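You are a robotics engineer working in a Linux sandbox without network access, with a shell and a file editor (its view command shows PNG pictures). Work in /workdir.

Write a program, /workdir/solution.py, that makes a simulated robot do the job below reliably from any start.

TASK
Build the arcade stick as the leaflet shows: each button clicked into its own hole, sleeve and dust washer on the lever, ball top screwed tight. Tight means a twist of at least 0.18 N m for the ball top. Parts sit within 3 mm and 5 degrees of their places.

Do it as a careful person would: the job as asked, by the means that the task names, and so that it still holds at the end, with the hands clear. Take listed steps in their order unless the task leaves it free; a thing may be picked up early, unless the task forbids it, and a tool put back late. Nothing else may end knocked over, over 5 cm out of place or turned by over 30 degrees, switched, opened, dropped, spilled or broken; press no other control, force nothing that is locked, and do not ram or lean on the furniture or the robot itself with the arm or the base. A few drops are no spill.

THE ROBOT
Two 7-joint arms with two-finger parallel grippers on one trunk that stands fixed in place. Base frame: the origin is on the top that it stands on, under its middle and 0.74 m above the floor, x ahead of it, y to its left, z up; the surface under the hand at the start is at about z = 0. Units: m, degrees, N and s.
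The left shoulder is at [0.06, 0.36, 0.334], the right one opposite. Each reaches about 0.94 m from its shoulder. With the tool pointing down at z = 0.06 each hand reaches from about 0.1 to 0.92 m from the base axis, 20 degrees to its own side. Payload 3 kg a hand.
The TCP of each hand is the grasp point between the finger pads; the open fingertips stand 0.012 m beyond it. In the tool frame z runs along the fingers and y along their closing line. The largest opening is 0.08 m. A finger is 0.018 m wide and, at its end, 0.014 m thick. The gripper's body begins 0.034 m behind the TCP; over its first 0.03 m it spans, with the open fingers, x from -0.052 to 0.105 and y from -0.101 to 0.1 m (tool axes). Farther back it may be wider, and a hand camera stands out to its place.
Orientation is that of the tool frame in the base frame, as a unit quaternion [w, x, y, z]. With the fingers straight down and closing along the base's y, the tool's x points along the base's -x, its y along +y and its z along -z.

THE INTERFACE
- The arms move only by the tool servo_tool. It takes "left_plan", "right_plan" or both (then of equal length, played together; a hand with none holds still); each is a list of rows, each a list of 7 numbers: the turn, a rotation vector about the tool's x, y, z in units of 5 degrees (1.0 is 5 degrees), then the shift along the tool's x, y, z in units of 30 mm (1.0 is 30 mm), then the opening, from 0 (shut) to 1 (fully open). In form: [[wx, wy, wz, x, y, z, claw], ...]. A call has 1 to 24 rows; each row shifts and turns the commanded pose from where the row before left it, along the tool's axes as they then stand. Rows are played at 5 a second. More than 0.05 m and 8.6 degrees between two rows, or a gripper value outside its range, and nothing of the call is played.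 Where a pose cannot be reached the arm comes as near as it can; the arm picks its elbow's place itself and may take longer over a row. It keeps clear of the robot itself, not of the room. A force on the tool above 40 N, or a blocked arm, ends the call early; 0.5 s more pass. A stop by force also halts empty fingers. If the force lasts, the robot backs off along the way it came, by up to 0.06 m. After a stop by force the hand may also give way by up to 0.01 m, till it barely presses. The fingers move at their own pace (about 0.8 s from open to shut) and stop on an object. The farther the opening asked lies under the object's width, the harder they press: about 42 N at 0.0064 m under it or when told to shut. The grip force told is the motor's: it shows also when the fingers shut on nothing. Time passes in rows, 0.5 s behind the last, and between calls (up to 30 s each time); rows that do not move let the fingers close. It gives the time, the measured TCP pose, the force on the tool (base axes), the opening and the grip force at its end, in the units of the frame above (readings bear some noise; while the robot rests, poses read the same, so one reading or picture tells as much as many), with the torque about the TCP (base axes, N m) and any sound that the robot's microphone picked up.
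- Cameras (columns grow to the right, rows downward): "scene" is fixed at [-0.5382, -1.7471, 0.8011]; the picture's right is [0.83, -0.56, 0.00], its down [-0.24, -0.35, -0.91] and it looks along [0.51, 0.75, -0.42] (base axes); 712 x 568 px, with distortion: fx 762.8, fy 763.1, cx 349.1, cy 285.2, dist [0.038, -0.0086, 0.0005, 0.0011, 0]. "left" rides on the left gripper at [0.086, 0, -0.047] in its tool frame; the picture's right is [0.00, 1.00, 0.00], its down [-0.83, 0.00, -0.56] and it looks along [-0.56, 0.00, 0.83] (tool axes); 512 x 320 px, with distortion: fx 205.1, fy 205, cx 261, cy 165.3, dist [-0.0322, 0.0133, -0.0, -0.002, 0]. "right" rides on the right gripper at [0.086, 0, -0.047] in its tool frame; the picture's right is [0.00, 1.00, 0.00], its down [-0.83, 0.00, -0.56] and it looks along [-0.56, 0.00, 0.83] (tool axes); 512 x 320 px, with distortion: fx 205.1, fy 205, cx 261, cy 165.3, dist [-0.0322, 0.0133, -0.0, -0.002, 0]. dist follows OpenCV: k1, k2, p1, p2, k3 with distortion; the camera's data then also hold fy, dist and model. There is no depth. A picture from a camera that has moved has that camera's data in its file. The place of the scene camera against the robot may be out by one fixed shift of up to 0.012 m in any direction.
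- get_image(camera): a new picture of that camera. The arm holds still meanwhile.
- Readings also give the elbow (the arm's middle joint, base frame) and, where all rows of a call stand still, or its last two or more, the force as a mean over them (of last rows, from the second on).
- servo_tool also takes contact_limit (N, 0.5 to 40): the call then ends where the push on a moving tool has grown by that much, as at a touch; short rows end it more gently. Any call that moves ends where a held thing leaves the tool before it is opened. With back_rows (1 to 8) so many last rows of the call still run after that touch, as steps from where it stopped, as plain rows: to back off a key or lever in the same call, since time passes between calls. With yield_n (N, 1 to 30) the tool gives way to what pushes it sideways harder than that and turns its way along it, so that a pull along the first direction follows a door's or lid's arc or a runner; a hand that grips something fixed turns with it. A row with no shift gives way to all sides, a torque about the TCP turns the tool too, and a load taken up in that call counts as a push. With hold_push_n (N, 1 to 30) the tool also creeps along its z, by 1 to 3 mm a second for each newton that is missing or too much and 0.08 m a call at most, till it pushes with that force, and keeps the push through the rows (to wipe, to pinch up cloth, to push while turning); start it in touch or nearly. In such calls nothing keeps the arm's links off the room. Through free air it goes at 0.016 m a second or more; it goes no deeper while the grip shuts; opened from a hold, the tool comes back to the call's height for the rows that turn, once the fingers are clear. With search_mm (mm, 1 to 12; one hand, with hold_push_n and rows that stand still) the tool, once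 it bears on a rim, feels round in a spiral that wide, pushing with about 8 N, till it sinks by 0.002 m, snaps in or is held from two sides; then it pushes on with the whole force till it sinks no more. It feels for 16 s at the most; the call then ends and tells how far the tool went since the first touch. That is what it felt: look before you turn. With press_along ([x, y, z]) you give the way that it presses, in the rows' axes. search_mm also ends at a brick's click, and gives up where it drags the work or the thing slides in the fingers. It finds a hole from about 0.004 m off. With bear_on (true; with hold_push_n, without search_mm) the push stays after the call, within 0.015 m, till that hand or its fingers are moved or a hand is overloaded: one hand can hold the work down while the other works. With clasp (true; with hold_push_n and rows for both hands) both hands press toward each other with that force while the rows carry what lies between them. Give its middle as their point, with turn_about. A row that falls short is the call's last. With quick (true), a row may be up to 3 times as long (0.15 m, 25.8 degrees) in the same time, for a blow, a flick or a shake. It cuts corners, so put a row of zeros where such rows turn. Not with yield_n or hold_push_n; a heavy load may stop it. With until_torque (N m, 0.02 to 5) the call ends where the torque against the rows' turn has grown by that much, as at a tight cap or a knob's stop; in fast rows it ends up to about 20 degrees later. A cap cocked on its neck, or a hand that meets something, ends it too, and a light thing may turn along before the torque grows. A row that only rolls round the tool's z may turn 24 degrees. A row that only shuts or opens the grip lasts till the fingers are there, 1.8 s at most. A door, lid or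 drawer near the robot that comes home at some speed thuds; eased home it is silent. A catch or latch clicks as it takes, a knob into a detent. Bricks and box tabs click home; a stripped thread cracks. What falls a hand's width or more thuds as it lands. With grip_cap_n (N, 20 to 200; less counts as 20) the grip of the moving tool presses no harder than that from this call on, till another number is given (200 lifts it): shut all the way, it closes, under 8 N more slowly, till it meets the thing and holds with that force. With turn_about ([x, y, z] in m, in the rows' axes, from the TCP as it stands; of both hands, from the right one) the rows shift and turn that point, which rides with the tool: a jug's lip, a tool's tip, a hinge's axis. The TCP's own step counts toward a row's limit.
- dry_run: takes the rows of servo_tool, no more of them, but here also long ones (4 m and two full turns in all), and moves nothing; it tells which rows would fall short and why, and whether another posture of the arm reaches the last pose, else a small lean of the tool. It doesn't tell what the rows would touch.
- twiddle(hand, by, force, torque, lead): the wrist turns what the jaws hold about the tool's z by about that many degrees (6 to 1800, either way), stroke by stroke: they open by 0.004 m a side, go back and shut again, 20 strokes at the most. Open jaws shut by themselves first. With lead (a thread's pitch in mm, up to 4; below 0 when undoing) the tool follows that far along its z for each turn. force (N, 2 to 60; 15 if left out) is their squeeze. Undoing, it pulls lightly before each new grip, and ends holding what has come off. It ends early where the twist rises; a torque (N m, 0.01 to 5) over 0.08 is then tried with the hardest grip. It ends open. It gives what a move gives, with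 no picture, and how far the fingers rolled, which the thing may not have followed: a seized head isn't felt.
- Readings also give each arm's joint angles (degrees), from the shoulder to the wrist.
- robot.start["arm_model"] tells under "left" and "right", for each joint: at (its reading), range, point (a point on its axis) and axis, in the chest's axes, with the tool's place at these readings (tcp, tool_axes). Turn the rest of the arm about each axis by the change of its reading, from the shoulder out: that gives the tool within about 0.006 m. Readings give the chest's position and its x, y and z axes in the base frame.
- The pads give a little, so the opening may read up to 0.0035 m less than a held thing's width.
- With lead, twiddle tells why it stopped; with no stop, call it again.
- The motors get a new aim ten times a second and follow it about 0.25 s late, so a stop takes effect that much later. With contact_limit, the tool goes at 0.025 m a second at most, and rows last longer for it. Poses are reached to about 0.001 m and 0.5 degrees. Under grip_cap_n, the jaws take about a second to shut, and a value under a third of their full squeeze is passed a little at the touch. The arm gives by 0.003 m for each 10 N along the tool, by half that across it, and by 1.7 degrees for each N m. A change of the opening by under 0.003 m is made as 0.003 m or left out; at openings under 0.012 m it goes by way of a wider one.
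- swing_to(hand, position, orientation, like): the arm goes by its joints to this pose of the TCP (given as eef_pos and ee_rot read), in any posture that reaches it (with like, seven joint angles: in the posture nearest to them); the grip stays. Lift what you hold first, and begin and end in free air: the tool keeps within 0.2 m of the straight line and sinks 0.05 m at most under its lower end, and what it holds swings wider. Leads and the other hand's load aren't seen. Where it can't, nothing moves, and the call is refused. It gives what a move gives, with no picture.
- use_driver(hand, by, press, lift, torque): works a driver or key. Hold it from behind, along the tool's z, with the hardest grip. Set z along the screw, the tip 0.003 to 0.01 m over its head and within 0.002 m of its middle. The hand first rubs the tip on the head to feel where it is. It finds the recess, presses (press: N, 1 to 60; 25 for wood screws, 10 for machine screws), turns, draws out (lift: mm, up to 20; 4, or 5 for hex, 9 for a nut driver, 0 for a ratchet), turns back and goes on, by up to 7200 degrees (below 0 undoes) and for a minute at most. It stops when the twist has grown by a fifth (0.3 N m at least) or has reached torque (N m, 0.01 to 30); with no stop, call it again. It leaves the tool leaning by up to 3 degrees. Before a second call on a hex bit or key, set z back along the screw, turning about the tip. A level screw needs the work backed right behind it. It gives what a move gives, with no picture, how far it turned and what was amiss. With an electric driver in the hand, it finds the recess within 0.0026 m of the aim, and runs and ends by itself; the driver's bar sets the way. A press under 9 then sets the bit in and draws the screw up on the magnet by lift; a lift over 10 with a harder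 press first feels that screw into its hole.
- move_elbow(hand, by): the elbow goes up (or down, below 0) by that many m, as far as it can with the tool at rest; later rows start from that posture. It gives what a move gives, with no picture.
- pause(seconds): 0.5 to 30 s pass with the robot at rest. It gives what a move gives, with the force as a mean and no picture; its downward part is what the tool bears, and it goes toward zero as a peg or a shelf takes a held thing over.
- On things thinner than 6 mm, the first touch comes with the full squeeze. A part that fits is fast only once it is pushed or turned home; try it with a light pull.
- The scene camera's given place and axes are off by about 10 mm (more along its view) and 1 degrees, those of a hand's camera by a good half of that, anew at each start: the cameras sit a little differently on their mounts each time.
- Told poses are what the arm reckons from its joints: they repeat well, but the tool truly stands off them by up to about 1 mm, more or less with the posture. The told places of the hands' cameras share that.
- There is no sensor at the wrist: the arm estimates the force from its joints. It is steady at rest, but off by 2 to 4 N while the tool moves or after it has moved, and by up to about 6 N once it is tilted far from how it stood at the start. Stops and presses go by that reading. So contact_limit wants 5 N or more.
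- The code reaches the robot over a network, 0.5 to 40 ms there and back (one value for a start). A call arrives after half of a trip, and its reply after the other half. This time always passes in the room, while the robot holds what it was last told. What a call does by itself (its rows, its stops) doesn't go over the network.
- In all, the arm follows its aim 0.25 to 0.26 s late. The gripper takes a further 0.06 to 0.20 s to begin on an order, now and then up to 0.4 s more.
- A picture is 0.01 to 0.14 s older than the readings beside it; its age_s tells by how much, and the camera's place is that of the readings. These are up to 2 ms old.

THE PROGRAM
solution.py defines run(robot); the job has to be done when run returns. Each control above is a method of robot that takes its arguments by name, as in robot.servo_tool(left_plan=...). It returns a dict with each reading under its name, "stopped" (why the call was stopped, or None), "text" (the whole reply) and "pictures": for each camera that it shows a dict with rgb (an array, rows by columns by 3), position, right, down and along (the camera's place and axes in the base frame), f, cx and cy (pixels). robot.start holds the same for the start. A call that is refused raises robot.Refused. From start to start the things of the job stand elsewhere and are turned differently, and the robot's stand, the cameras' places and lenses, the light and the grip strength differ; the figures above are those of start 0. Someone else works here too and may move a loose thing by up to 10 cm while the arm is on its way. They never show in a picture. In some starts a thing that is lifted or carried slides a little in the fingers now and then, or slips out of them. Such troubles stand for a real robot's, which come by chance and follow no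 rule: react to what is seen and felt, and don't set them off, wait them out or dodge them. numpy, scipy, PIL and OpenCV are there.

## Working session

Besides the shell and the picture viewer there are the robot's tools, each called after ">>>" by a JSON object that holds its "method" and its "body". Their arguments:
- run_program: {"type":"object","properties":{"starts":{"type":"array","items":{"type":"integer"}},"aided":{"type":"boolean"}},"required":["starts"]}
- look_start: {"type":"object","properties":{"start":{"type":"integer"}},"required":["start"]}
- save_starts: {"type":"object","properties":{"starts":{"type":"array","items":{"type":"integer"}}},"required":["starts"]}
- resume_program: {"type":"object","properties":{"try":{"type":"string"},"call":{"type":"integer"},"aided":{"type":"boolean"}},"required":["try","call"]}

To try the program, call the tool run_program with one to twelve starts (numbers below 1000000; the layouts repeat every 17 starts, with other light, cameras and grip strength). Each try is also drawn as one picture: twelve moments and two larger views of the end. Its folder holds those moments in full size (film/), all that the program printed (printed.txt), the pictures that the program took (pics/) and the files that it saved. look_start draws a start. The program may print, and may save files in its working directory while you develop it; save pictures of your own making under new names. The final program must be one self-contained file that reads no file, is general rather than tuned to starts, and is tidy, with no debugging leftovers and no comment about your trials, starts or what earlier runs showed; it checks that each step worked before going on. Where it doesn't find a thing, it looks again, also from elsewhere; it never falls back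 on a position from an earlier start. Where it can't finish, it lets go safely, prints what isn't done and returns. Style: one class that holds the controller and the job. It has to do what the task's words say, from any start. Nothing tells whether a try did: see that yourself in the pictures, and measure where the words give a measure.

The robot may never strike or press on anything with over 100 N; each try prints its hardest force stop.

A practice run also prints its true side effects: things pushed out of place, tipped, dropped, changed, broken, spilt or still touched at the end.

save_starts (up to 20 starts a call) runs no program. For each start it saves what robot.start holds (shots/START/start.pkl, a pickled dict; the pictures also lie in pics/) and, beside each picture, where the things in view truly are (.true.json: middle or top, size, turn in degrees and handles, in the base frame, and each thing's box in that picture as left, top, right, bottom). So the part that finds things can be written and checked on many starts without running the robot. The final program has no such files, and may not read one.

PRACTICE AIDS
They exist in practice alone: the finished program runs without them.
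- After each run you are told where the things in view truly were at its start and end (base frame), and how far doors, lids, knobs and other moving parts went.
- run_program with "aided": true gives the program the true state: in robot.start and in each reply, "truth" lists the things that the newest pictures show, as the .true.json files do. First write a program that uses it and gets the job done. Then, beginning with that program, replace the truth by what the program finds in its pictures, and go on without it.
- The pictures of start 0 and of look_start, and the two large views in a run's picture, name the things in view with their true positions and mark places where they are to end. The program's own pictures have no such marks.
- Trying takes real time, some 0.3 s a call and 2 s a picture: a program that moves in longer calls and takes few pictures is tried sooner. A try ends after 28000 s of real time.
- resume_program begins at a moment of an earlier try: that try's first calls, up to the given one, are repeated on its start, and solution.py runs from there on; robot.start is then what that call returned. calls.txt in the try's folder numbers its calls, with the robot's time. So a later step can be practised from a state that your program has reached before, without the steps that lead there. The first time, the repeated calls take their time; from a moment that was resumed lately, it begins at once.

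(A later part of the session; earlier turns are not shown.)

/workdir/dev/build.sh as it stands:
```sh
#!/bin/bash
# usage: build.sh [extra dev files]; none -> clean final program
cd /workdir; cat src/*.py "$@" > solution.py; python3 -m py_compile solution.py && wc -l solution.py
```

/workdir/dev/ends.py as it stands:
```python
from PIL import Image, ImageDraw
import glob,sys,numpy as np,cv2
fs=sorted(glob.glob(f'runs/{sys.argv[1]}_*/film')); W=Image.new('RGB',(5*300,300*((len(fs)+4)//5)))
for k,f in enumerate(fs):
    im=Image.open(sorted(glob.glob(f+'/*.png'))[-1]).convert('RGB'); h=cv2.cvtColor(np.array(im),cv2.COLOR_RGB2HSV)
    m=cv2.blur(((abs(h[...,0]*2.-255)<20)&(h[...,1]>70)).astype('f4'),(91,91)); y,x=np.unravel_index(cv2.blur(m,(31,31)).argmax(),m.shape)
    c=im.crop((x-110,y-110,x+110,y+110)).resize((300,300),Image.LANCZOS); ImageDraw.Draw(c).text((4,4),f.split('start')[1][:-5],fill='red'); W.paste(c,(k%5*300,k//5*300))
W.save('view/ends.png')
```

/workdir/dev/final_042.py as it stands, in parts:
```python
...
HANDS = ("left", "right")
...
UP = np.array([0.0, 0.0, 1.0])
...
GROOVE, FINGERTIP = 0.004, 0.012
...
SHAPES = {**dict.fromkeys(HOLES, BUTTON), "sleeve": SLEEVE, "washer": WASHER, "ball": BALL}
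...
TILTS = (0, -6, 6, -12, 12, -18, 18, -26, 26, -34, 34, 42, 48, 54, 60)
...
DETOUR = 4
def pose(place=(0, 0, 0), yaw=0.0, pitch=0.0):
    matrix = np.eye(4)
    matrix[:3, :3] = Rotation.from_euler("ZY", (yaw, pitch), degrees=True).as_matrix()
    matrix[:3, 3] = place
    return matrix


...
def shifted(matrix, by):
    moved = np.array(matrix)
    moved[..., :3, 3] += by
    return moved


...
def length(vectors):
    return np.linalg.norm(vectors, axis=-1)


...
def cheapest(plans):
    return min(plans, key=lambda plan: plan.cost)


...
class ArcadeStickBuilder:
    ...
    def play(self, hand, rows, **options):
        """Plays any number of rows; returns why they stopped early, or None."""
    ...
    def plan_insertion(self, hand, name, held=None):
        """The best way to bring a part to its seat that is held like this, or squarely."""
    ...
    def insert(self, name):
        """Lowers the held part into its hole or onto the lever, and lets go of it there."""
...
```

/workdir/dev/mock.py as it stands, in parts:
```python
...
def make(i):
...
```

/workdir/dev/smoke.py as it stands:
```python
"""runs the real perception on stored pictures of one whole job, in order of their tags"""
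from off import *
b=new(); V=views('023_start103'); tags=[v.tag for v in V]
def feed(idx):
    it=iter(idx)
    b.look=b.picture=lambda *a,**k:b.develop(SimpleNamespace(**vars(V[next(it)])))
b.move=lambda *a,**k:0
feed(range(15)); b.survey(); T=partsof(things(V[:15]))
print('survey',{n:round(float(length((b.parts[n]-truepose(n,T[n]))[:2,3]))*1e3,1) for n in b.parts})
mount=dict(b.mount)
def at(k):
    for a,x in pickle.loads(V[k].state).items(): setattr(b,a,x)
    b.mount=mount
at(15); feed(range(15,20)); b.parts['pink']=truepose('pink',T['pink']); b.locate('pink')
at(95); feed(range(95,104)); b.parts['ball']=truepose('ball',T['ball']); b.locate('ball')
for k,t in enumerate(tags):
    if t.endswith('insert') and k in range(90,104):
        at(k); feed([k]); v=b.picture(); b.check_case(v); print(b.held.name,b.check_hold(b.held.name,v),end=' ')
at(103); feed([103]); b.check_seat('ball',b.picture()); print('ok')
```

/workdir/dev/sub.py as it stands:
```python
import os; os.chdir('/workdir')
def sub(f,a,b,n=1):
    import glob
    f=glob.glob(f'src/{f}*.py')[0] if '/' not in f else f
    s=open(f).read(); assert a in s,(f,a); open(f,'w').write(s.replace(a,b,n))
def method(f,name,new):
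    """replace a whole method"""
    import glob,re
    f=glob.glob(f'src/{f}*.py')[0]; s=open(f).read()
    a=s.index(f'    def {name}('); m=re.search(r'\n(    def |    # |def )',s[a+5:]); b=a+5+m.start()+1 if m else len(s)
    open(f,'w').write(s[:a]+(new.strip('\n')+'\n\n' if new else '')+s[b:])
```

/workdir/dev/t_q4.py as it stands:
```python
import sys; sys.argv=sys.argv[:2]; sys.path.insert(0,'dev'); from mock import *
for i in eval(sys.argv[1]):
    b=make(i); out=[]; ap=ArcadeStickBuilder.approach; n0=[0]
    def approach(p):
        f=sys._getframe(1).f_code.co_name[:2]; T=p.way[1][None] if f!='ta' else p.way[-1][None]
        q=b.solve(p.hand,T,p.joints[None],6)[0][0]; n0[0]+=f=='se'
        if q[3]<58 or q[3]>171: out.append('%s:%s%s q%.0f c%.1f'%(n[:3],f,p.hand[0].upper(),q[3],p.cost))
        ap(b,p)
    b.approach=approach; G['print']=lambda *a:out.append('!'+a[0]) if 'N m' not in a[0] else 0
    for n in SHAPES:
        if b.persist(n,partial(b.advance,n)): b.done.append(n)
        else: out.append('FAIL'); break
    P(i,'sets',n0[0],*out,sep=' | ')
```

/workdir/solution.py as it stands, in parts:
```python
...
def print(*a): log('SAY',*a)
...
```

```bash
cd /workdir && for r in 3 13; do echo == $r; sed -n '/===== sleeve/,$p' runs/047_start$r/log.txt | grep -E "^(=====|SAY|plan_taking|check_hold|  DRY)" | cut -c1-130 | head -22; done; grep -E "#(19[0-9]|2[0-3][0-9]) " runs/047_start13/log.txt | grep -E "swing|out of reach" | cut -c1-60,100-220 | head -4
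```

```text
== 3
===== sleeve call 42 pic 15 t 57.4
plan_taking [1.5s] right rough roll 0 12.8 yaw -226 tilt -6 [  13.    7.  -38.  165. -158.  -17.   -1.]
plan_taking [0.3s] right  roll 0 -6.6 yaw 50 tilt -6 [ 33.   4.   6. 168.  17.   2. -27.]
check_hold [0.1s] sleeve True held [ 1.3  0.  12.9] fit [ 0.4  0.2 13.3] 0.91 slant 6 true [ 2.  -0.7 12.4] 0 w 0.0133 grip 33.5
===== washer call 99 pic 23 t 161.0
plan_taking [0.4s] right  roll 0 1.2 yaw 73 tilt -0 [ 17.   2.   2. 168.  -0.  10. -53.]
check_hold [0.0s] washer True held [ 0.8 -0.   4.1] fit [2.1 0.1 3.8] 0.99 slant 0 true [ 1.7 -0.   4.4] 0 w 0.0348 grip 32.6
===== ball call 130 pic 28 t 210.3
plan_taking [0.9s] left rough roll 0 4.6 yaw -170 tilt -12 [  61.   36.   13.  110.    7.   36. -103.]
plan_taking [1.4s] left rough roll 0 4.1 yaw -201 tilt -0 [  54.   31.    7.  118.   -7.   31. -135.]
plan_taking [1.5s] left rough roll -0 4.1 yaw -206 tilt -0 [  54.   31.    8.  118.   -7.   31. -140.]
plan_taking [1.7s] left rough roll 0 4.1 yaw -201 tilt -0 [  58.   29.    7.  123.   -7.   29. -130.]
plan_taking [1.4s] right rough roll 0 4.7 yaw 69 tilt -0 [ 32.   5.   3. 164.  -1.  10. -33.]
plan_taking [1.6s] left rough roll -0 4.6 yaw 31 tilt -0 [ 69.  31.  -7. 118.   7.  31.  88.]
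plan_taking [1.8s] left rough roll 0 4.1 yaw -205 tilt -0 [  58.   29.    8.  122.   -7.   29. -134.]
plan_taking [1.7s] left rough roll -0 4.6 yaw -268 tilt -0 [  42.   31.   23.  122.  -23.   31. -187.]
plan_taking [1.5s] right rough roll 0 4.8 yaw -225 tilt -0 [ 30.   5.   5. 164.  -2.  10. -98.]
plan_taking [1.6s] right rough roll 0 4.7 yaw -17 tilt -0 [ 35.   5.   0. 164.  -0.  10.  53.]
plan_taking [1.5s] left rough roll -0 4.8 yaw -88 tilt 12 [ 61.  35.   1. 108.  -8.  48. -20.]
plan_taking [1.5s] left rough roll 0 4.8 yaw -158 tilt 12 [ 66.  31.  -3. 119. -21.  31. -77.]
plan_taking [1.4s] left rough roll 0 4.9 yaw 85 tilt -0 [  26.   38.   35.  116.  -36.   37. -190.]
plan_taking [1.6s] left rough roll 0 4.6 yaw -264 tilt -0 [  45.   30.   20.  122.  -20.   31. -185.]
== 13
===== sleeve call 45 pic 15 t 57.4
plan_taking [0.2s] right  roll 0 -1.0 yaw -265 tilt -6 [ -26.    8.  -32.  163. -155.  -17.    3.]
check_hold [0.0s] sleeve True held [ 0.8  0.  13.1] fit [-0.1  0.1 13.2] 0.99 slant 6 true [ 1.  -0.  13.1] 0 w 0.013 grip 37.8
===== washer call 74 pic 20 t 113.0
plan_taking [0.8s] right  roll 0 2.1 yaw 63 tilt 6 [ 29.  -2.   3. 171. -11.  16. -21.]
check_hold [0.0s] washer True held [ 0.2 -0.   4.3] fit [-0.4  0.4  3.7] 0.98 slant 6 true [0.3 0.1 4.4] 1 w 0.0357 grip 38.0
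===== ball call 107 pic 25 t 163.8
plan_taking [0.6s] right  roll 0 2.7 yaw 61 tilt -0 [ 31.  12.   2. 152.  -1.  16. -27.]
check_hold [0.1s] ball True held [ 0.1 -0.   4.5] fit [-0.9 -0.3  4.1] 0.82 slant 0 true [-0.4 -0.5  4.4] 1 w 0.0331 grip 37.6
SAY The ball top withstands a twist of at least 0.33 N m.
  #225 t=338.1 swing r n0 [ 0.4998 -0.7176  0.2931] w 0.04589] ('dq 2', [40.0, 2.0, -87.0, 131.0, -118.0, 2.0, -87.0]) 
  #226 t=341.0 swing r n0 [ 0.4527 -0.7807  0.4393] w 0.045817] ('dq 1', [5.0, -16.0, -42.0, 126.0, -59.0, 48.0, -59.0]) 
  #227 t=343.1 swing r n0 [ 0.3628 -0.5347  0.5497] w 0.04586] ('dq 1', [-31.0, -35.0, 0.0, 120.0, 0.0, 95.0, -30.0]) 
```

```bash
cd /workdir && python3 - <<'E'
import sys; sys.path.insert(0,'dev')
from sub import sub
sub('2','length(wrists[:, :2]) < 0.31','length(wrists[:, :2]) < 0.32')
sub('9','easiest = min(cheapest(self.plan_insertion(hand, name) for hand in HANDS).cost, 3 * DETOUR)','easiest = self.least_insertion_cost(name)')
sub('9','if plan.cost >= cheapest(self.plan_insertion(side, name) for side in HANDS).cost + 2 * DETOUR:','if plan.cost >= self.least_insertion_cost(name) + 2 * DETOUR:')
sub('9','''    def free_spots(self, name):
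''','''    def least_insertion_cost(self, name):
        """What it costs to bring a part to its seat from the squarest hold that gets it there."""
        for tilt in TILTS:
            held = pose(GROOVE * UP, 0, 180 + tilt) @ pose(-SHAPES[name].hold * UP)
            cost = cheapest(self.plan_insertion(hand, name, held) for hand in HANDS).cost
            if np.isfinite(cost):
                return cost
        raise RuntimeError("no arm can get to its seat")

    def free_spots(self, name):
''')
E
dev/build.sh; python3 dev/lint.py | grep -v "no doc\|self$\|leaflets"; cat > dev/t_move2.py <<'E'
import sys; sys.argv=sys.argv[:1]; sys.path.insert(0,'dev'); from mock import *
for i,d in((9,(-34,-4)),(9,(-83,36)),(9,(12,-51)),(9,(-51,-14)),(3,(-23,-14)),(3,(-14,-36)),(0,(-34,-77)),(3,(0,0))):
    b=make(i); b.case=shifted(b.case,(d[0]/1e3,d[1]/1e3,0))
    for n in SHAPES:
        o=play(b,n)
        if 'FAIL' in o or (n in('pink','blue') and i==9) or (n=='ball' and i!=9) or len(o)>6: P(i,d,n,*o[:7],sep='|')
E
(timeout 560 python3 -u dev/t_move2.py | cut -c1-150 > /tmp/a.txt &  timeout 560 python3 -u dev/t_q4.py 'range(17)' | sed 's/ | /|/g' | cut -c1-150 > /tmp/b.txt; wait); cat /tmp/a.txt /tmp/b.txt
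```

```text
1602 solution.py
never read set()
[]
9|(-34, -4)|pink|taRf 1.9 t-6 r-0|inRf 6.2 t-6 r-0|hoL 5.1 t24 r0
9|(-34, -4)|blue|taR -0.0 t-6 r0|inRf 5.8 t-6 r0|hoL 4.5 t24 r0
9|(-83, 36)|pink|taL -0.5 t-12 r-0|inL 4.4 t-12 r0|hoL 3.4 t-12 r0
9|(-83, 36)|blue|taR 0.2 t-0 r0|inRf 5.3 t0 r-0|hoL 2.9 t-12 r0
9|(12, -51)|pink|taRf 1.6 t-6 r0|inRf 5.8 t-6 r-0|hoL 4.4 t-12 r0
9|(12, -51)|blue|taR -1.1 t-6 r0|inRf 6.5 t-6 r0|hoL 5.2 t24 r0
9|(-51, -14)|pink|taR 3.0 t-12 r-0|inRf 7.5 t-12 r0|hoRf 6.2 t-12 r0
9|(-51, -14)|blue|taR -5.8 t-6 r0|inRf 7.0 t-6 r0|hoL 5.5 t24 r0
3|(-23, -14)|ball|taRf 3.8 t-0 r-0|inRf 3.6 t-0 r0|hoRf 3.9 t-0 r0
3|(-14, -36)|ball|taRf 3.8 t-0 r0|inRf 3.7 t-0 r0|hoRf 4.0 t-0 r0
0|(-34, -77)|ball|taR 0.4 t-0 r0|inRf 3.8 t0 r-0|hoRf 3.8 t0 r-0
3|(0, 0)|ball|taRf 3.8 t-0 r0|inR 2.0 t-0 r0|hoR 2.0 t-0 r0
0|sets|1|was:inL q50 c2.7|was:hoL q50 c5.3|bal:inL q52 c1.4|bal:hoL q52 c1.6
1|sets|3|!blue: the left camera can't be brought there
2|sets|0|blu:taL q55 c2.6
3|sets|1|whi:inR q171 c3.5|sle:inR q172 c1.6|was:inL q56 c2.7|was:hoR q171 c7.5
4|sets|0
5|sets|0
6|sets|0
7|sets|0
8|sets|0|yel:taL q54 c1.0
9|sets|1|ora:taL q58 c6.9
10|sets|1|whi:inR q171 c3.5
11|sets|2|ora:hoR q171 c1.0
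12|sets|0|yel:taL q56 c2.3
13|sets|0|blu:inR q171 c2.5|blu:hoR q172 c1.1|ora:inR q172 c4.8|ora:hoR q172 c2.2|sle:inR q172 c2.0
14|sets|0
15|sets|0|!teal: the right arm finds no way|ora:taL q53 c3.4
16|sets|1|pin:inL q53 c4.1|ora:inL q54 c2.1|ora:hoL q54 c0.2
```

```bash
cd /workdir && dev/build.sh && timeout 280 python3 dev/smoke.py | tail -1 && cp solution.py dev/final_048.py
```

```text
1602 solution.py
washer True ball True ok
```

>>> {"method": "run_program", "body": {"starts": [680,683,686,689,691,692,693,695,696,700]}}

```text
start 680: the program ran to its end; ended at 721 s after 484 calls; force stops 2, the hardest at 40 N; side effects: none; picture: runs/048_start680/film.png
truly, at the start (base frame, m): arcade stick case middle [0.361, -0.445, 0.044], turned -88.0 degrees; shaft sleeve middle [0.184, -0.227, 0.015], turned 22.0 degrees; dust washer middle [0.33, -0.227, 0.023], turned 91.0 degrees; orange arcade button middle [0.187, -0.538, 0.017], turned 84.0 degrees; pink arcade button middle [0.199, -0.727, 0.017], turned -146.0 degrees; white arcade button middle [0.105, -0.563, 0.017], turned -47.0 degrees; teal arcade button middle [0.288, -0.709, 0.017], turned 31.0 degrees; blue arcade button middle [0.17, -0.431, 0.017], turned 142.0 degrees; yellow arcade button middle [0.205, -0.624, 0.017], turned -78.0 degrees; ball top middle [0.422, -0.226, 0.027], turned 162.0 degrees; blue plug middle [0.414, -0.091, 0.006], turned 90.0 degrees; blue plug middle [0.414, -0.036, 0.006], turned 90.0 degrees; green plug middle [0.414, 0.021, 0.006], turned 90.0 degrees; wiring chart middle [0.639, 0.16, 0.14], turned -90.0 degrees; green plug middle [0.414, 0.076, 0.006], turned 90.0 degrees; switch board middle [0.51, 0.16, 0.031], turned -90.0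 degrees
truly, at the end (base frame, m): arcade stick case middle [0.362, -0.444, 0.044], turned -88.0 degrees; shaft sleeve middle [0.367, -0.366, 0.063], turned -42.0 degrees; dust washer middle [0.367, -0.366, 0.053], turned 89.0 degrees; orange arcade button middle [0.355, -0.49, 0.045], turned 115.0 degrees; pink arcade button middle [0.395, -0.536, 0.045], turned -94.0 degrees; white arcade button middle [0.34, -0.451, 0.045], turned -53.0 degrees; teal arcade button middle [0.397, -0.495, 0.045], turned 100.0 degrees; blue arcade button middle [0.353, -0.531, 0.045], turned 177.0 degrees; yellow arcade button middle [0.382, -0.456, 0.045], turned -80.0 degrees; ball top middle [0.367, -0.366, 0.095], turned 127.0 degrees
The ball top withstands a twist of at least 0.29 N m.
The arcade stick is built.

start 683: the program ran to its end; ended at 679 s after 459 calls; force stops 1, the hardest at 40 N; side effects: none; picture: runs/048_start683/film.png
truly, at the start (base frame, m): arcade stick case middle [0.351, -0.459, 0.044], turned -94.0 degrees; shaft sleeve middle [0.197, -0.401, 0.015], turned -27.0 degrees; dust washer middle [0.371, -0.25, 0.023], turned 91.0 degrees; orange arcade button middle [0.179, -0.722, 0.017], turned 1.0 degrees; pink arcade button middle [0.203, -0.596, 0.017], turned 30.0 degrees; white arcade button middle [0.208, -0.474, 0.017], turned -98.0 degrees; teal arcade button middle [0.14, -0.632, 0.017], turned -92.0 degrees; blue arcade button middle [0.277, -0.675, 0.017], turned 102.0 degrees; yellow arcade button middle [0.42, -0.662, 0.017], turned -170.0 degrees; ball top middle [0.203, -0.24, 0.017], turned -8.0 degrees; blue plug middle [0.414, -0.091, 0.006], turned 90.0 degrees; blue plug middle [0.414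, -0.036, 0.006], turned 90.0 degrees; green plug middle [0.414, 0.021, 0.006], turned 90.0 degrees; wiring chart middle [0.639, 0.16, 0.14], turned -90.0 degrees; green plug middle [0.414, 0.076, 0.006], turned 90.0 degrees; peg block middle [0.371, -0.25, 0.014], turned -89.0 degrees
truly, at the end (base frame, m): arcade stick case middle [0.351, -0.459, 0.044], turned -94.0 degrees; shaft sleeve middle [0.365, -0.381, 0.063], turned -56.0 degrees; dust washer middle [0.366, -0.382, 0.053], turned 82.0 degrees; orange arcade button middle [0.34, -0.504, 0.045], turned 45.0 degrees; pink arcade button middle [0.375, -0.554, 0.045], turned 91.0 degrees; white arcade button middle [0.329, -0.463, 0.045], turned 62.0 degrees; teal arcade button middle [0.381, -0.513, 0.045], turned -88.0 degrees; blue arcade button middle [0.334, -0.545, 0.045], turned 95.0 degrees; yellow arcade button middle [0.37, -0.472, 0.045], turned -162.0 degrees; ball top middle [0.365, -0.382, 0.095], turned -134.0 degrees
The ball top withstands a twist of at least 0.22 N m.
The arcade stick is built.

start 686: the program ran to its end; ended at 651 s after 453 calls; force stops 0; side effects: none; picture: runs/048_start686/film.png
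truly, at the start (base frame, m): arcade stick case middle [0.347, -0.104, 0.044], turned -90.0 degrees; shaft sleeve middle [0.204, -0.116, 0.015], turned 157.0 degrees; dust washer middle [0.289, 0.123, 0.023], turned 99.0 degrees; orange arcade button middle [0.119, -0.141, 0.017], turned -117.0 degrees; pink arcade button middle [0.25, -0.43, 0.017], turned 126.0 degrees; white arcade button middle [0.194, -0.171, 0.017], turned -76.0 degrees; teal arcade button middle [0.261, -0.331, 0.017], turned 136.0 degrees; blue arcade button middle [0.37, -0.324, 0.017], turned 63.0 degrees; yellow arcade button middle [0.392, -0.389, 0.017], turned -88.0 degrees; ball top middle [0.519, 0.081, 0.017], turned 152.0 degrees; arcade stick leaflet middle [0.592, -0.2, 0.133], turned -87.0 degrees; gamepad leaflet middle [0.469, -0.66, 0.133], turned -90.0 degrees; blue plug middle [0.414, 0.208, 0.006], turned 90.0 degrees
truly, at the end (base frame, m): arcade stick case middle [0.347, -0.103, 0.044], turned -90.0 degrees; shaft sleeve middle [0.355, -0.025, 0.063], turned 177.0 degrees; dust washer middle [0.355, -0.025, 0.053], turned 80.0 degrees; orange arcade button middle [0.339, -0.149, 0.045], turned 176.0 degrees; pink arcade button middle [0.377, -0.196, 0.045], turned -146.0 degrees; white arcade button middle [0.325, -0.109, 0.045], turned -114.0 degrees; teal arcade button middle [0.381, -0.155, 0.045], turned 165.0 degrees; blue arcade button middle [0.335, -0.19, 0.045], turned 83.0 degrees; yellow arcade button middle [0.367, -0.115, 0.045], turned -13.0 degrees; ball top middle [0.355, -0.025, 0.095], turned 178.0 degrees
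pink: it isn't where it was
The ball top withstands a twist of at least 0.35 N m.
The arcade stick is built.

start 689: the program ran to its end; ended at 838 s after 544 calls; force stops 0; side effects: none; picture: runs/048_start689/film.png
truly, at the start (base frame, m): arcade stick case middle [0.236, -0.125, 0.044], turned -130.0 degrees; shaft sleeve middle [0.288, 0.077, 0.025], turned -94.0 degrees; dust washer middle [0.33, 0.085, 0.023], turned 90.0 degrees; orange arcade button middle [0.198, -0.354, 0.017], turned 150.0 degrees; pink arcade button middle [0.29, -0.388, 0.017], turned 100.0 degrees; white arcade button middle [0.371, -0.338, 0.017], turned 98.0 degrees; teal arcade button middle [0.275, -0.322, 0.017], turned -174.0 degrees; blue arcade button middle [0.463, -0.254, 0.017], turned 79.0 degrees; yellow arcade button middle [0.517, -0.337, 0.017], turned -149.0 degrees; ball top middle [0.333, 0.163, 0.017], turned -34.0 degrees; arcade stick leaflet middle [0.613, -0.075, 0.133], turned -91.0 degrees; gamepad leaflet middle [0.469, -0.66, 0.133], turned -90.0 degrees; peg block middle [0.33, 0.085, 0.014], turned -90.0 degrees
truly, at the end (base frame, m): arcade stick case middle [0.236, -0.124, 0.044], turned -130.0 degrees; shaft sleeve middle [0.292, -0.069, 0.063], turned -105.0 degrees; dust washer middle [0.292, -0.069, 0.053], turned 51.0 degrees; orange arcade button middle [0.2, -0.154, 0.045], turned 106.0 degrees; pink arcade button middle [0.2, -0.215, 0.045], turned -167.0 degrees; white arcade button middle [0.215, -0.115, 0.045], turned -88.0 degrees; teal arcade button middle [0.229, -0.186, 0.045], turned -109.0 degrees; blue arcade button middle [0.172, -0.184, 0.045], turned 151.0 degrees; yellow arcade button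 middle [0.244, -0.146, 0.045], turned -117.0 degrees; ball top middle [0.292, -0.07, 0.095], turned -11.0 degrees
pink: it has slipped from the fingers
pink: the fingers met something on their way down
white: it sits askew and doesn't go down
The ball top withstands a twist of at least 0.34 N m.
The arcade stick is built.

start 691: the program ran to its end; ended at 711 s after 497 calls; force stops 3, the hardest at 40 N; side effects: none; picture: runs/048_start691/film.png
truly, at the start (base frame, m): arcade stick case middle [0.358, -0.418, 0.044], turned -87.0 degrees; shaft sleeve middle [0.37, -0.21, 0.025], turned -69.0 degrees; dust washer middle [0.322, -0.226, 0.023], turned 91.0 degrees; orange arcade button middle [0.162, -0.416, 0.017], turned -15.0 degrees; pink arcade button middle [0.416, -0.652, 0.017], turned -163.0 degrees; white arcade button middle [0.281, -0.623, 0.017], turned 14.0 degrees; teal arcade button middle [0.089, -0.703, 0.017], turned 127.0 degrees; blue arcade button middle [0.227, -0.526, 0.017], turned 125.0 degrees; yellow arcade button middle [0.232, -0.69, 0.017], turned 44.0 degrees; ball top middle [0.191, -0.26, 0.017], turned -105.0 degrees; wiring chart middle [0.639, 0.16, 0.14], turned -90.0 degrees; blue plug middle [0.414, -0.036, 0.006], turned 90.0 degrees; blue plug middle [0.414, -0.091, 0.006], turned 90.0 degrees; green plug middle [0.414, 0.021, 0.006], turned 90.0 degrees; switch board middle [0.51, 0.16, 0.031], turned -90.0 degrees; green plug middle [0.414, 0.076, 0.006], turned 90.0 degrees
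truly, at the end (base frame, m): arcade stick case middle [0.358, -0.417, 0.044], turned -87.0 degrees; shaft sleeve middle [0.362, -0.338, 0.063], turned -83.0 degrees; dust washer middle [0.362, -0.339, 0.053], turned 90.0 degrees; orange arcade button middle [0.352, -0.464, 0.045], turned 2.0 degrees; pink arcade button middle [0.394, -0.508, 0.045], turned -148.0 degrees; white arcade button middle [0.336, -0.424, 0.045], turned -69.0 degrees; teal arcade button middle [0.395, -0.467, 0.045], turned -122.0 degrees; blue arcade button middle [0.351, -0.505, 0.045], turned 52.0 degrees; yellow arcade button middle [0.378, -0.428, 0.045], turned 131.0 degrees; ball top middle [0.362, -0.339, 0.095], turned 64.0 degrees
orange: the right arm would fall short
The ball top withstands a twist of at least 0.36 N m.
The arcade stick is built.

start 692: the program ran to its end; ended at 593 s after 415 calls; force stops 2, the hardest at 40 N; side effects: none; picture: runs/048_start692/film.png
truly, at the start (base frame, m): arcade stick case middle [0.342, -0.138, 0.044], turned -88.0 degrees; shaft sleeve middle [0.221, -0.11, 0.015], turned -71.0 degrees; dust washer middle [0.302, 0.106, 0.023], turned 116.0 degrees; orange arcade button middle [0.532, -0.352, 0.017], turned -110.0 degrees; pink arcade button middle [0.277, -0.345, 0.017], turned 94.0 degrees; white arcade button middle [0.459, -0.374, 0.017], turned -100.0 degrees; teal arcade button middle [0.153, -0.184, 0.017], turned -114.0 degrees; blue arcade button middle [0.09, -0.163, 0.017], turned -22.0 degrees; yellow arcade button middle [0.269, -0.414, 0.017], turned -43.0 degrees; ball top middle [0.439, 0.144, 0.017], turned 13.0 degrees; arcade stick leaflet middle [0.588, -0.071, 0.133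], turned -87.0 degrees; gamepad leaflet middle [0.469, -0.66, 0.133], turned -90.0 degrees
truly, at the end (base frame, m): arcade stick case middle [0.341, -0.137, 0.044], turned -88.0 degrees; shaft sleeve middle [0.347, -0.058, 0.063], turned -59.0 degrees; dust washer middle [0.347, -0.059, 0.053], turned 108.0 degrees; orange arcade button middle [0.335, -0.183, 0.045], turned -104.0 degrees; pink arcade button middle [0.375, -0.229, 0.045], turned 120.0 degrees; white arcade button middle [0.319, -0.144, 0.045], turned -90.0 degrees; teal arcade button middle [0.377, -0.188, 0.045], turned 172.0 degrees; blue arcade button middle [0.333, -0.224, 0.045], turned 23.0 degrees; yellow arcade button middle [0.361, -0.148, 0.045], turned -23.0 degrees; ball top middle [0.347, -0.059, 0.095], turned 128.0 degrees
The ball top withstands a twist of at least 0.31 N m.
The arcade stick is built.

start 693: the program ran to its end; ended at 579 s after 408 calls; force stops 1, the hardest at 40 N; side effects: none; picture: runs/048_start693/film.png
truly, at the start (base frame, m): arcade stick case middle [0.348, -0.411, 0.044], turned -91.0 degrees; shaft sleeve middle [0.189, -0.479, 0.015], turned 42.0 degrees; dust washer middle [0.308, -0.203, 0.023], turned 94.0 degrees; orange arcade button middle [0.3, -0.616, 0.017], turned -18.0 degrees; pink arcade button middle [0.1, -0.719, 0.017], turned -140.0 degrees; white arcade button middle [0.41, -0.617, 0.017], turned -9.0 degrees; teal arcade button middle [0.196, -0.622, 0.017], turned -15.0 degrees; blue arcade button middle [0.293, -0.696, 0.017], turned -4.0 degrees; yellow arcade button middle [0.356, -0.633, 0.017], turned 94.0 degrees; ball top middle [0.411, -0.131, 0.017], turned -81.0 degrees;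 wiring chart middle [0.639, 0.16, 0.14], turned -90.0 degrees; switch board middle [0.51, 0.16, 0.031], turned -90.0 degrees; blue plug middle [0.414, -0.036, 0.006], turned 90.0 degrees; green plug middle [0.414, 0.02, 0.006], turned 90.0 degrees; blue plug middle [0.414, -0.092, 0.006], turned 90.0 degrees; green plug middle [0.414, 0.076, 0.006], turned 90.0 degrees
truly, at the end (base frame, m): arcade stick case middle [0.348, -0.41, 0.044], turned -91.0 degrees; shaft sleeve middle [0.356, -0.332, 0.063], turned -159.0 degrees; dust washer middle [0.356, -0.332, 0.053], turned 87.0 degrees; orange arcade button middle [0.339, -0.456, 0.045], turned 143.0 degrees; pink arcade button middle [0.378, -0.504, 0.045], turned -83.0 degrees; white arcade button middle [0.326, -0.416, 0.045], turned -128.0 degrees; teal arcade button middle [0.381, -0.463, 0.045], turned 2.0 degrees; blue arcade button middle [0.336, -0.497, 0.045], turned -7.0 degrees; yellow arcade button middle [0.368, -0.422, 0.045], turned 124.0 degrees; ball top middle [0.357, -0.332, 0.095], turned -73.0 degrees
The ball top withstands a twist of at least 0.25 N m.
The arcade stick is built.

start 695: the program ran to its end; ended at 681 s after 458 calls; force stops 3, the hardest at 40 N; side effects: none; picture: runs/048_start695/film.png
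truly, at the start (base frame, m): arcade stick case middle [0.299, -0.115, 0.044], turned -85.0 degrees; shaft sleeve middle [0.101, -0.127, 0.015], turned 73.0 degrees; dust washer middle [0.367, 0.119, 0.023], turned 88.0 degrees; orange arcade button middle [0.266, -0.43, 0.017], turned -66.0 degrees; pink arcade button middle [0.268, -0.298, 0.017], turned -165.0 degrees; white arcade button middle [0.208, -0.316, 0.017], turned 5.0 degrees; teal arcade button middle [0.556, -0.363, 0.017], turned -43.0 degrees; blue arcade button middle [0.393, -0.311, 0.017], turned -176.0 degrees; yellow arcade button middle [0.473, -0.383, 0.017], turned -135.0 degrees; ball top middle [0.276, 0.103, 0.027], turned 93.0 degrees; gamepad leaflet middle [0.469, -0.66, 0.133], turned -90.0 degrees; arcade stick leaflet middle [0.584, -0.106, 0.133], turned -88.0 degrees; peg block middle [0.367, 0.119, 0.014], turned -92.0 degrees; blue plug middle [0.414, 0.209, 0.006], turned 90.0 degrees; blue plug middle [0.414, 0.264, 0.006], turned 90.0 degrees
truly, at the end (base frame, m): arcade stick case middle [0.298, -0.115, 0.044], turned -85.0 degrees; shaft sleeve middle [0.299, -0.036, 0.063], turned 111.0 degrees; dust washer middle [0.299, -0.036, 0.053], turned 73.0 degrees; orange arcade button middle [0.295, -0.161, 0.045], turned -77.0 degrees; pink arcade button middle [0.338, -0.204, 0.045], turned -160.0 degrees; white arcade button middle [0.277, -0.123, 0.045], turned -27.0 degrees; teal arcade button middle [0.337, -0.163, 0.045], turned 51.0 degrees; blue arcade button middle [0.296, -0.202, 0.045], turned 143.0 degrees; yellow arcade button middle [0.319, -0.125, 0.045], turned -80.0 degrees; ball top middle [0.299, -0.036, 0.095], turned 160.0 degrees
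white: it isn't where it was
white: the right arm was held up: stopped in row 1 (right hand): the force on the tool passed its limit at 40 N (the readings are from after the stop); the commanded pose is now the measured one
The ball top withstands a twist of at least 0.31 N m.
The arcade stick is built.

start 696: the program ran to its end; ended at 655 s after 433 calls; force stops 2, the hardest at 40 N; side effects: none; picture: runs/048_start696/film.png
truly, at the start (base frame, m): arcade stick case middle [0.34, -0.33, 0.044], turned -90.0 degrees; shaft sleeve middle [0.136, -0.145, 0.015], turned -57.0 degrees; dust washer middle [0.33, -0.115, 0.023], turned 90.0 degrees; orange arcade button middle [0.193, -0.361, 0.017], turned 45.0 degrees; pink arcade button middle [0.176, -0.258, 0.017], turned -142.0 degrees; white arcade button middle [0.246, -0.591, 0.017], turned -72.0 degrees; teal arcade button middle [0.134, -0.628, 0.017], turned -49.0 degrees; blue arcade button middle [0.388, -0.6, 0.017], turned 4.0 degrees; yellow arcade button middle [0.354, -0.514, 0.017], turned -67.0 degrees; ball top middle [0.451, -0.154, 0.017], turned 91.0 degrees; arcade stick leaflet middle [0.605, -0.282, 0.133], turned -95.0 degrees; blue plug middle [0.414, 0.009, 0.006], turned 90.0 degrees; blue plug middle [0.414, 0.064, 0.006], turned 90.0 degrees; wiring chart middle [0.639, 0.26, 0.14], turned -90.0 degrees; green plug middle [0.414, 0.121, 0.006], turned 90.0 degrees; peg block middle [0.33, -0.115, 0.014], turned -90.0 degrees
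truly, at the end (base frame, m): arcade stick case middle [0.34, -0.33, 0.044], turned -90.0 degrees; shaft sleeve middle [0.349, -0.252, 0.063], turned -39.0 degrees; dust washer middle [0.349, -0.252, 0.053], turned 88.0 degrees; orange arcade button middle [0.332, -0.376, 0.045], turned -65.0 degrees; pink arcade button middle [0.371, -0.423, 0.045], turned -97.0 degrees; white arcade button middle [0.318, -0.336, 0.045], turned -69.0 degrees; teal arcade button middle [0.374, -0.382, 0.045], turned 54.0 degrees; blue arcade button middle [0.329, -0.417, 0.045], turned 5.0 degrees; yellow arcade button middle [0.36, -0.342, 0.045], turned -20.0 degrees; ball top middle [0.348, -0.252, 0.095], turned 43.0 degrees
The ball top withstands a twist of at least 0.21 N m.
The arcade stick is built.

start 700: the program ran to its end; ended at 696 s after 465 calls; force stops 2, the hardest at 40 N; side effects: none; picture: runs/048_start700/film.png
truly, at the start (base frame, m): arcade stick case middle [0.351, -0.459, 0.044], turned -94.0 degrees; shaft sleeve middle [0.197, -0.401, 0.015], turned -27.0 degrees; dust washer middle [0.371, -0.25, 0.023], turned 91.0 degrees; orange arcade button middle [0.179, -0.722, 0.017], turned 1.0 degrees; pink arcade button middle [0.203, -0.596, 0.017], turned 30.0 degrees; white arcade button middle [0.208, -0.474, 0.017], turned -98.0 degrees; teal arcade button middle [0.14, -0.632, 0.017], turned -92.0 degrees; blue arcade button middle [0.277, -0.675, 0.017], turned 102.0 degrees; yellow arcade button middle [0.42, -0.662, 0.017], turned -170.0 degrees; ball top middle [0.203, -0.24, 0.017], turned -8.0 degrees; wiring chart middle [0.639, 0.16, 0.14], turned -90.0 degrees; switch board middle [0.51, 0.16, 0.031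], turned -90.0 degrees; green plug middle [0.414, 0.021, 0.006], turned 90.0 degrees; blue plug middle [0.414, -0.036, 0.006], turned 90.0 degrees; green plug middle [0.414, 0.076, 0.006], turned 90.0 degrees; blue plug middle [0.414, -0.091, 0.006], turned 90.0 degrees
truly, at the end (base frame, m): arcade stick case middle [0.351, -0.458, 0.044], turned -94.0 degrees; shaft sleeve middle [0.364, -0.38, 0.063], turned -64.0 degrees; dust washer middle [0.364, -0.381, 0.053], turned 85.0 degrees; orange arcade button middle [0.34, -0.503, 0.045], turned 75.0 degrees; pink arcade button middle [0.375, -0.553, 0.045], turned 94.0 degrees; white arcade button middle [0.329, -0.462, 0.045], turned 63.0 degrees; teal arcade button middle [0.381, -0.512, 0.045], turned -86.0 degrees; blue arcade button middle [0.334, -0.544, 0.045], turned 122.0 degrees; yellow arcade button middle [0.37, -0.471, 0.045], turned -165.0 degrees; ball top middle [0.365, -0.381, 0.095], turned 120.0 degrees
blue: it isn't where it was
The ball top withstands a twist of at least 0.41 N m.
The arcade stick is built.
```

```bash
cd /workdir; cmp solution.py dev/final_048.py && cmp solution.py runs/048_start700/solution.py && echo same; grep -nE "open\(|pickle|truth|trial[s ]|print\(|^class |^import|^from" solution.py | cut -c1-110; python3 dev/ends.py 048; python3 - <<'E'
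import numpy as np
# end positions (mm) as told after the run: case x, y, yaw; pink, teal, yellow, blue, orange, white, sleeve, washer, ball
D={680:"362 -444 -88 395 -536 397 -495 382 -456 353 -531 355 -490 340 -451 367 -366 367 -366 367 -366",
683:"351 -459 -94 375 -554 381 -513 370 -472 334 -545 340 -504 329 -463 365 -381 366 -382 365 -382",
686:"347 -103 -90 377 -196 381 -155 367 -115 335 -190 339 -149 325 -109 355 -25 355 -25 355 -25",
689:"236 -124 -130 200 -215 229 -186 244 -146 172 -184 200 -154 215 -115 292 -69 292 -69 292 -70",
691:"358 -417 -87 394 -508 395 -467 378 -428 351 -505 352 -464 336 -424 362 -338 362 -339 362 -339",
692:"341 -137 -88 375 -229 377 -188 361 -148 333 -224 335 -183 319 -144 347 -58 347 -59 347 -59",
693:"348 -410 -91 378 -504 381 -463 368 -422 336 -497 339 -456 326 -416 356 -332 356 -332 357 -332",
695:"298 -115 -85 338 -204 337 -163 319 -125 296 -202 295 -161 277 -123 299 -36 299 -36 299 -36",
696:"340 -330 -90 371 -423 374 -382 360 -342 329 -417 332 -376 318 -336 349 -252 349 -252 348 -252",
700:"351 -458 -94 375 -553 381 -512 370 -471 334 -544 340 -503 329 -462 364 -380 364 -381 365 -381"}
N=np.array([93+31j,52+34j,12+20j,87-11j,46-8j,6-22j]+[-78+8j]*3)
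for k,s in D.items():
    v=np.array(s.split(),float); print(k,'%.1f'%abs((v[3::2]+1j*v[4::2]-v[0]-1j*v[1])*np.exp(-1j*np.radians(v[2]))-N).max(),end=' mm; ')
E
```

```text
same
6:from functools import cache, partial
7:from itertools import product
8:from types import SimpleNamespace
10:import cv2
11:import numpy as np
12:from scipy.spatial.transform import Rotation
297:class ArcadeStickBuilder:
823:            trial = guess @ pose(rise * UP, flip + turn)
1518:                print(f"The ball top withstands a twist of at least {twist:.2f} N m.")
1583:                print(f"{label}: {trouble}")
1598:        print(f"Not fitted: {', '.join(missing)}." if missing else "The arcade stick is built.")
680 1.2 mm; 683 1.6 mm; 686 1.0 mm; 689 0.7 mm; 691 0.8 mm; 692 1.1 mm; 693 1.4 mm; 695 1.5 mm; 696 1.0 mm; 700 0.9 mm; 
```

View /workdir/view/ends.png

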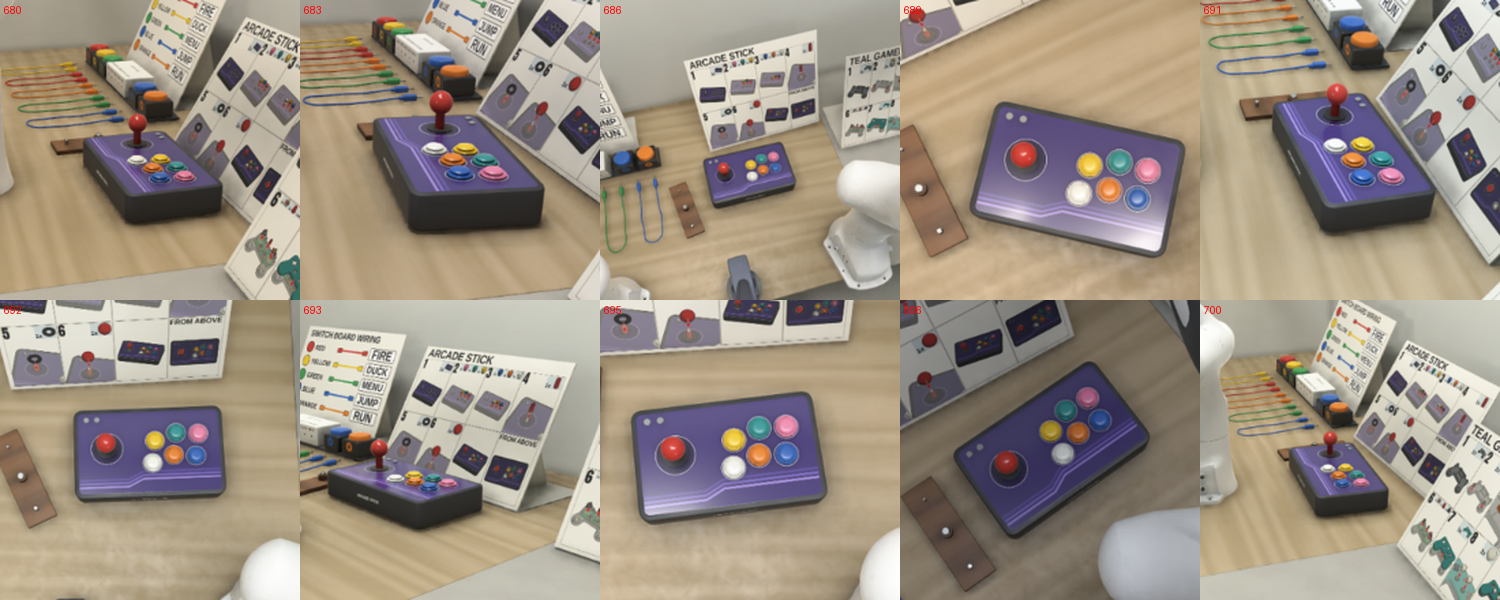

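```bash
cd /workdir && cmp solution.py dev/final_048.py && echo identical && python3 -c "import ast;t=ast.parse(open('solution.py').read());print([(type(n).__name__,n.name) for n in t.body if isinstance(n,ast.ClassDef) or (isinstance(n,ast.FunctionDef) and n.name=='run')])" && wc -l solution.py && grep -nE "open\(|truth|imwrite|pickle|\.save\(" solution.py; echo "grep rc $?"
```

```text
identical
[('ClassDef', 'ArcadeStickBuilder'), ('FunctionDef', 'run')]
1602 solution.py
grep rc 1
```

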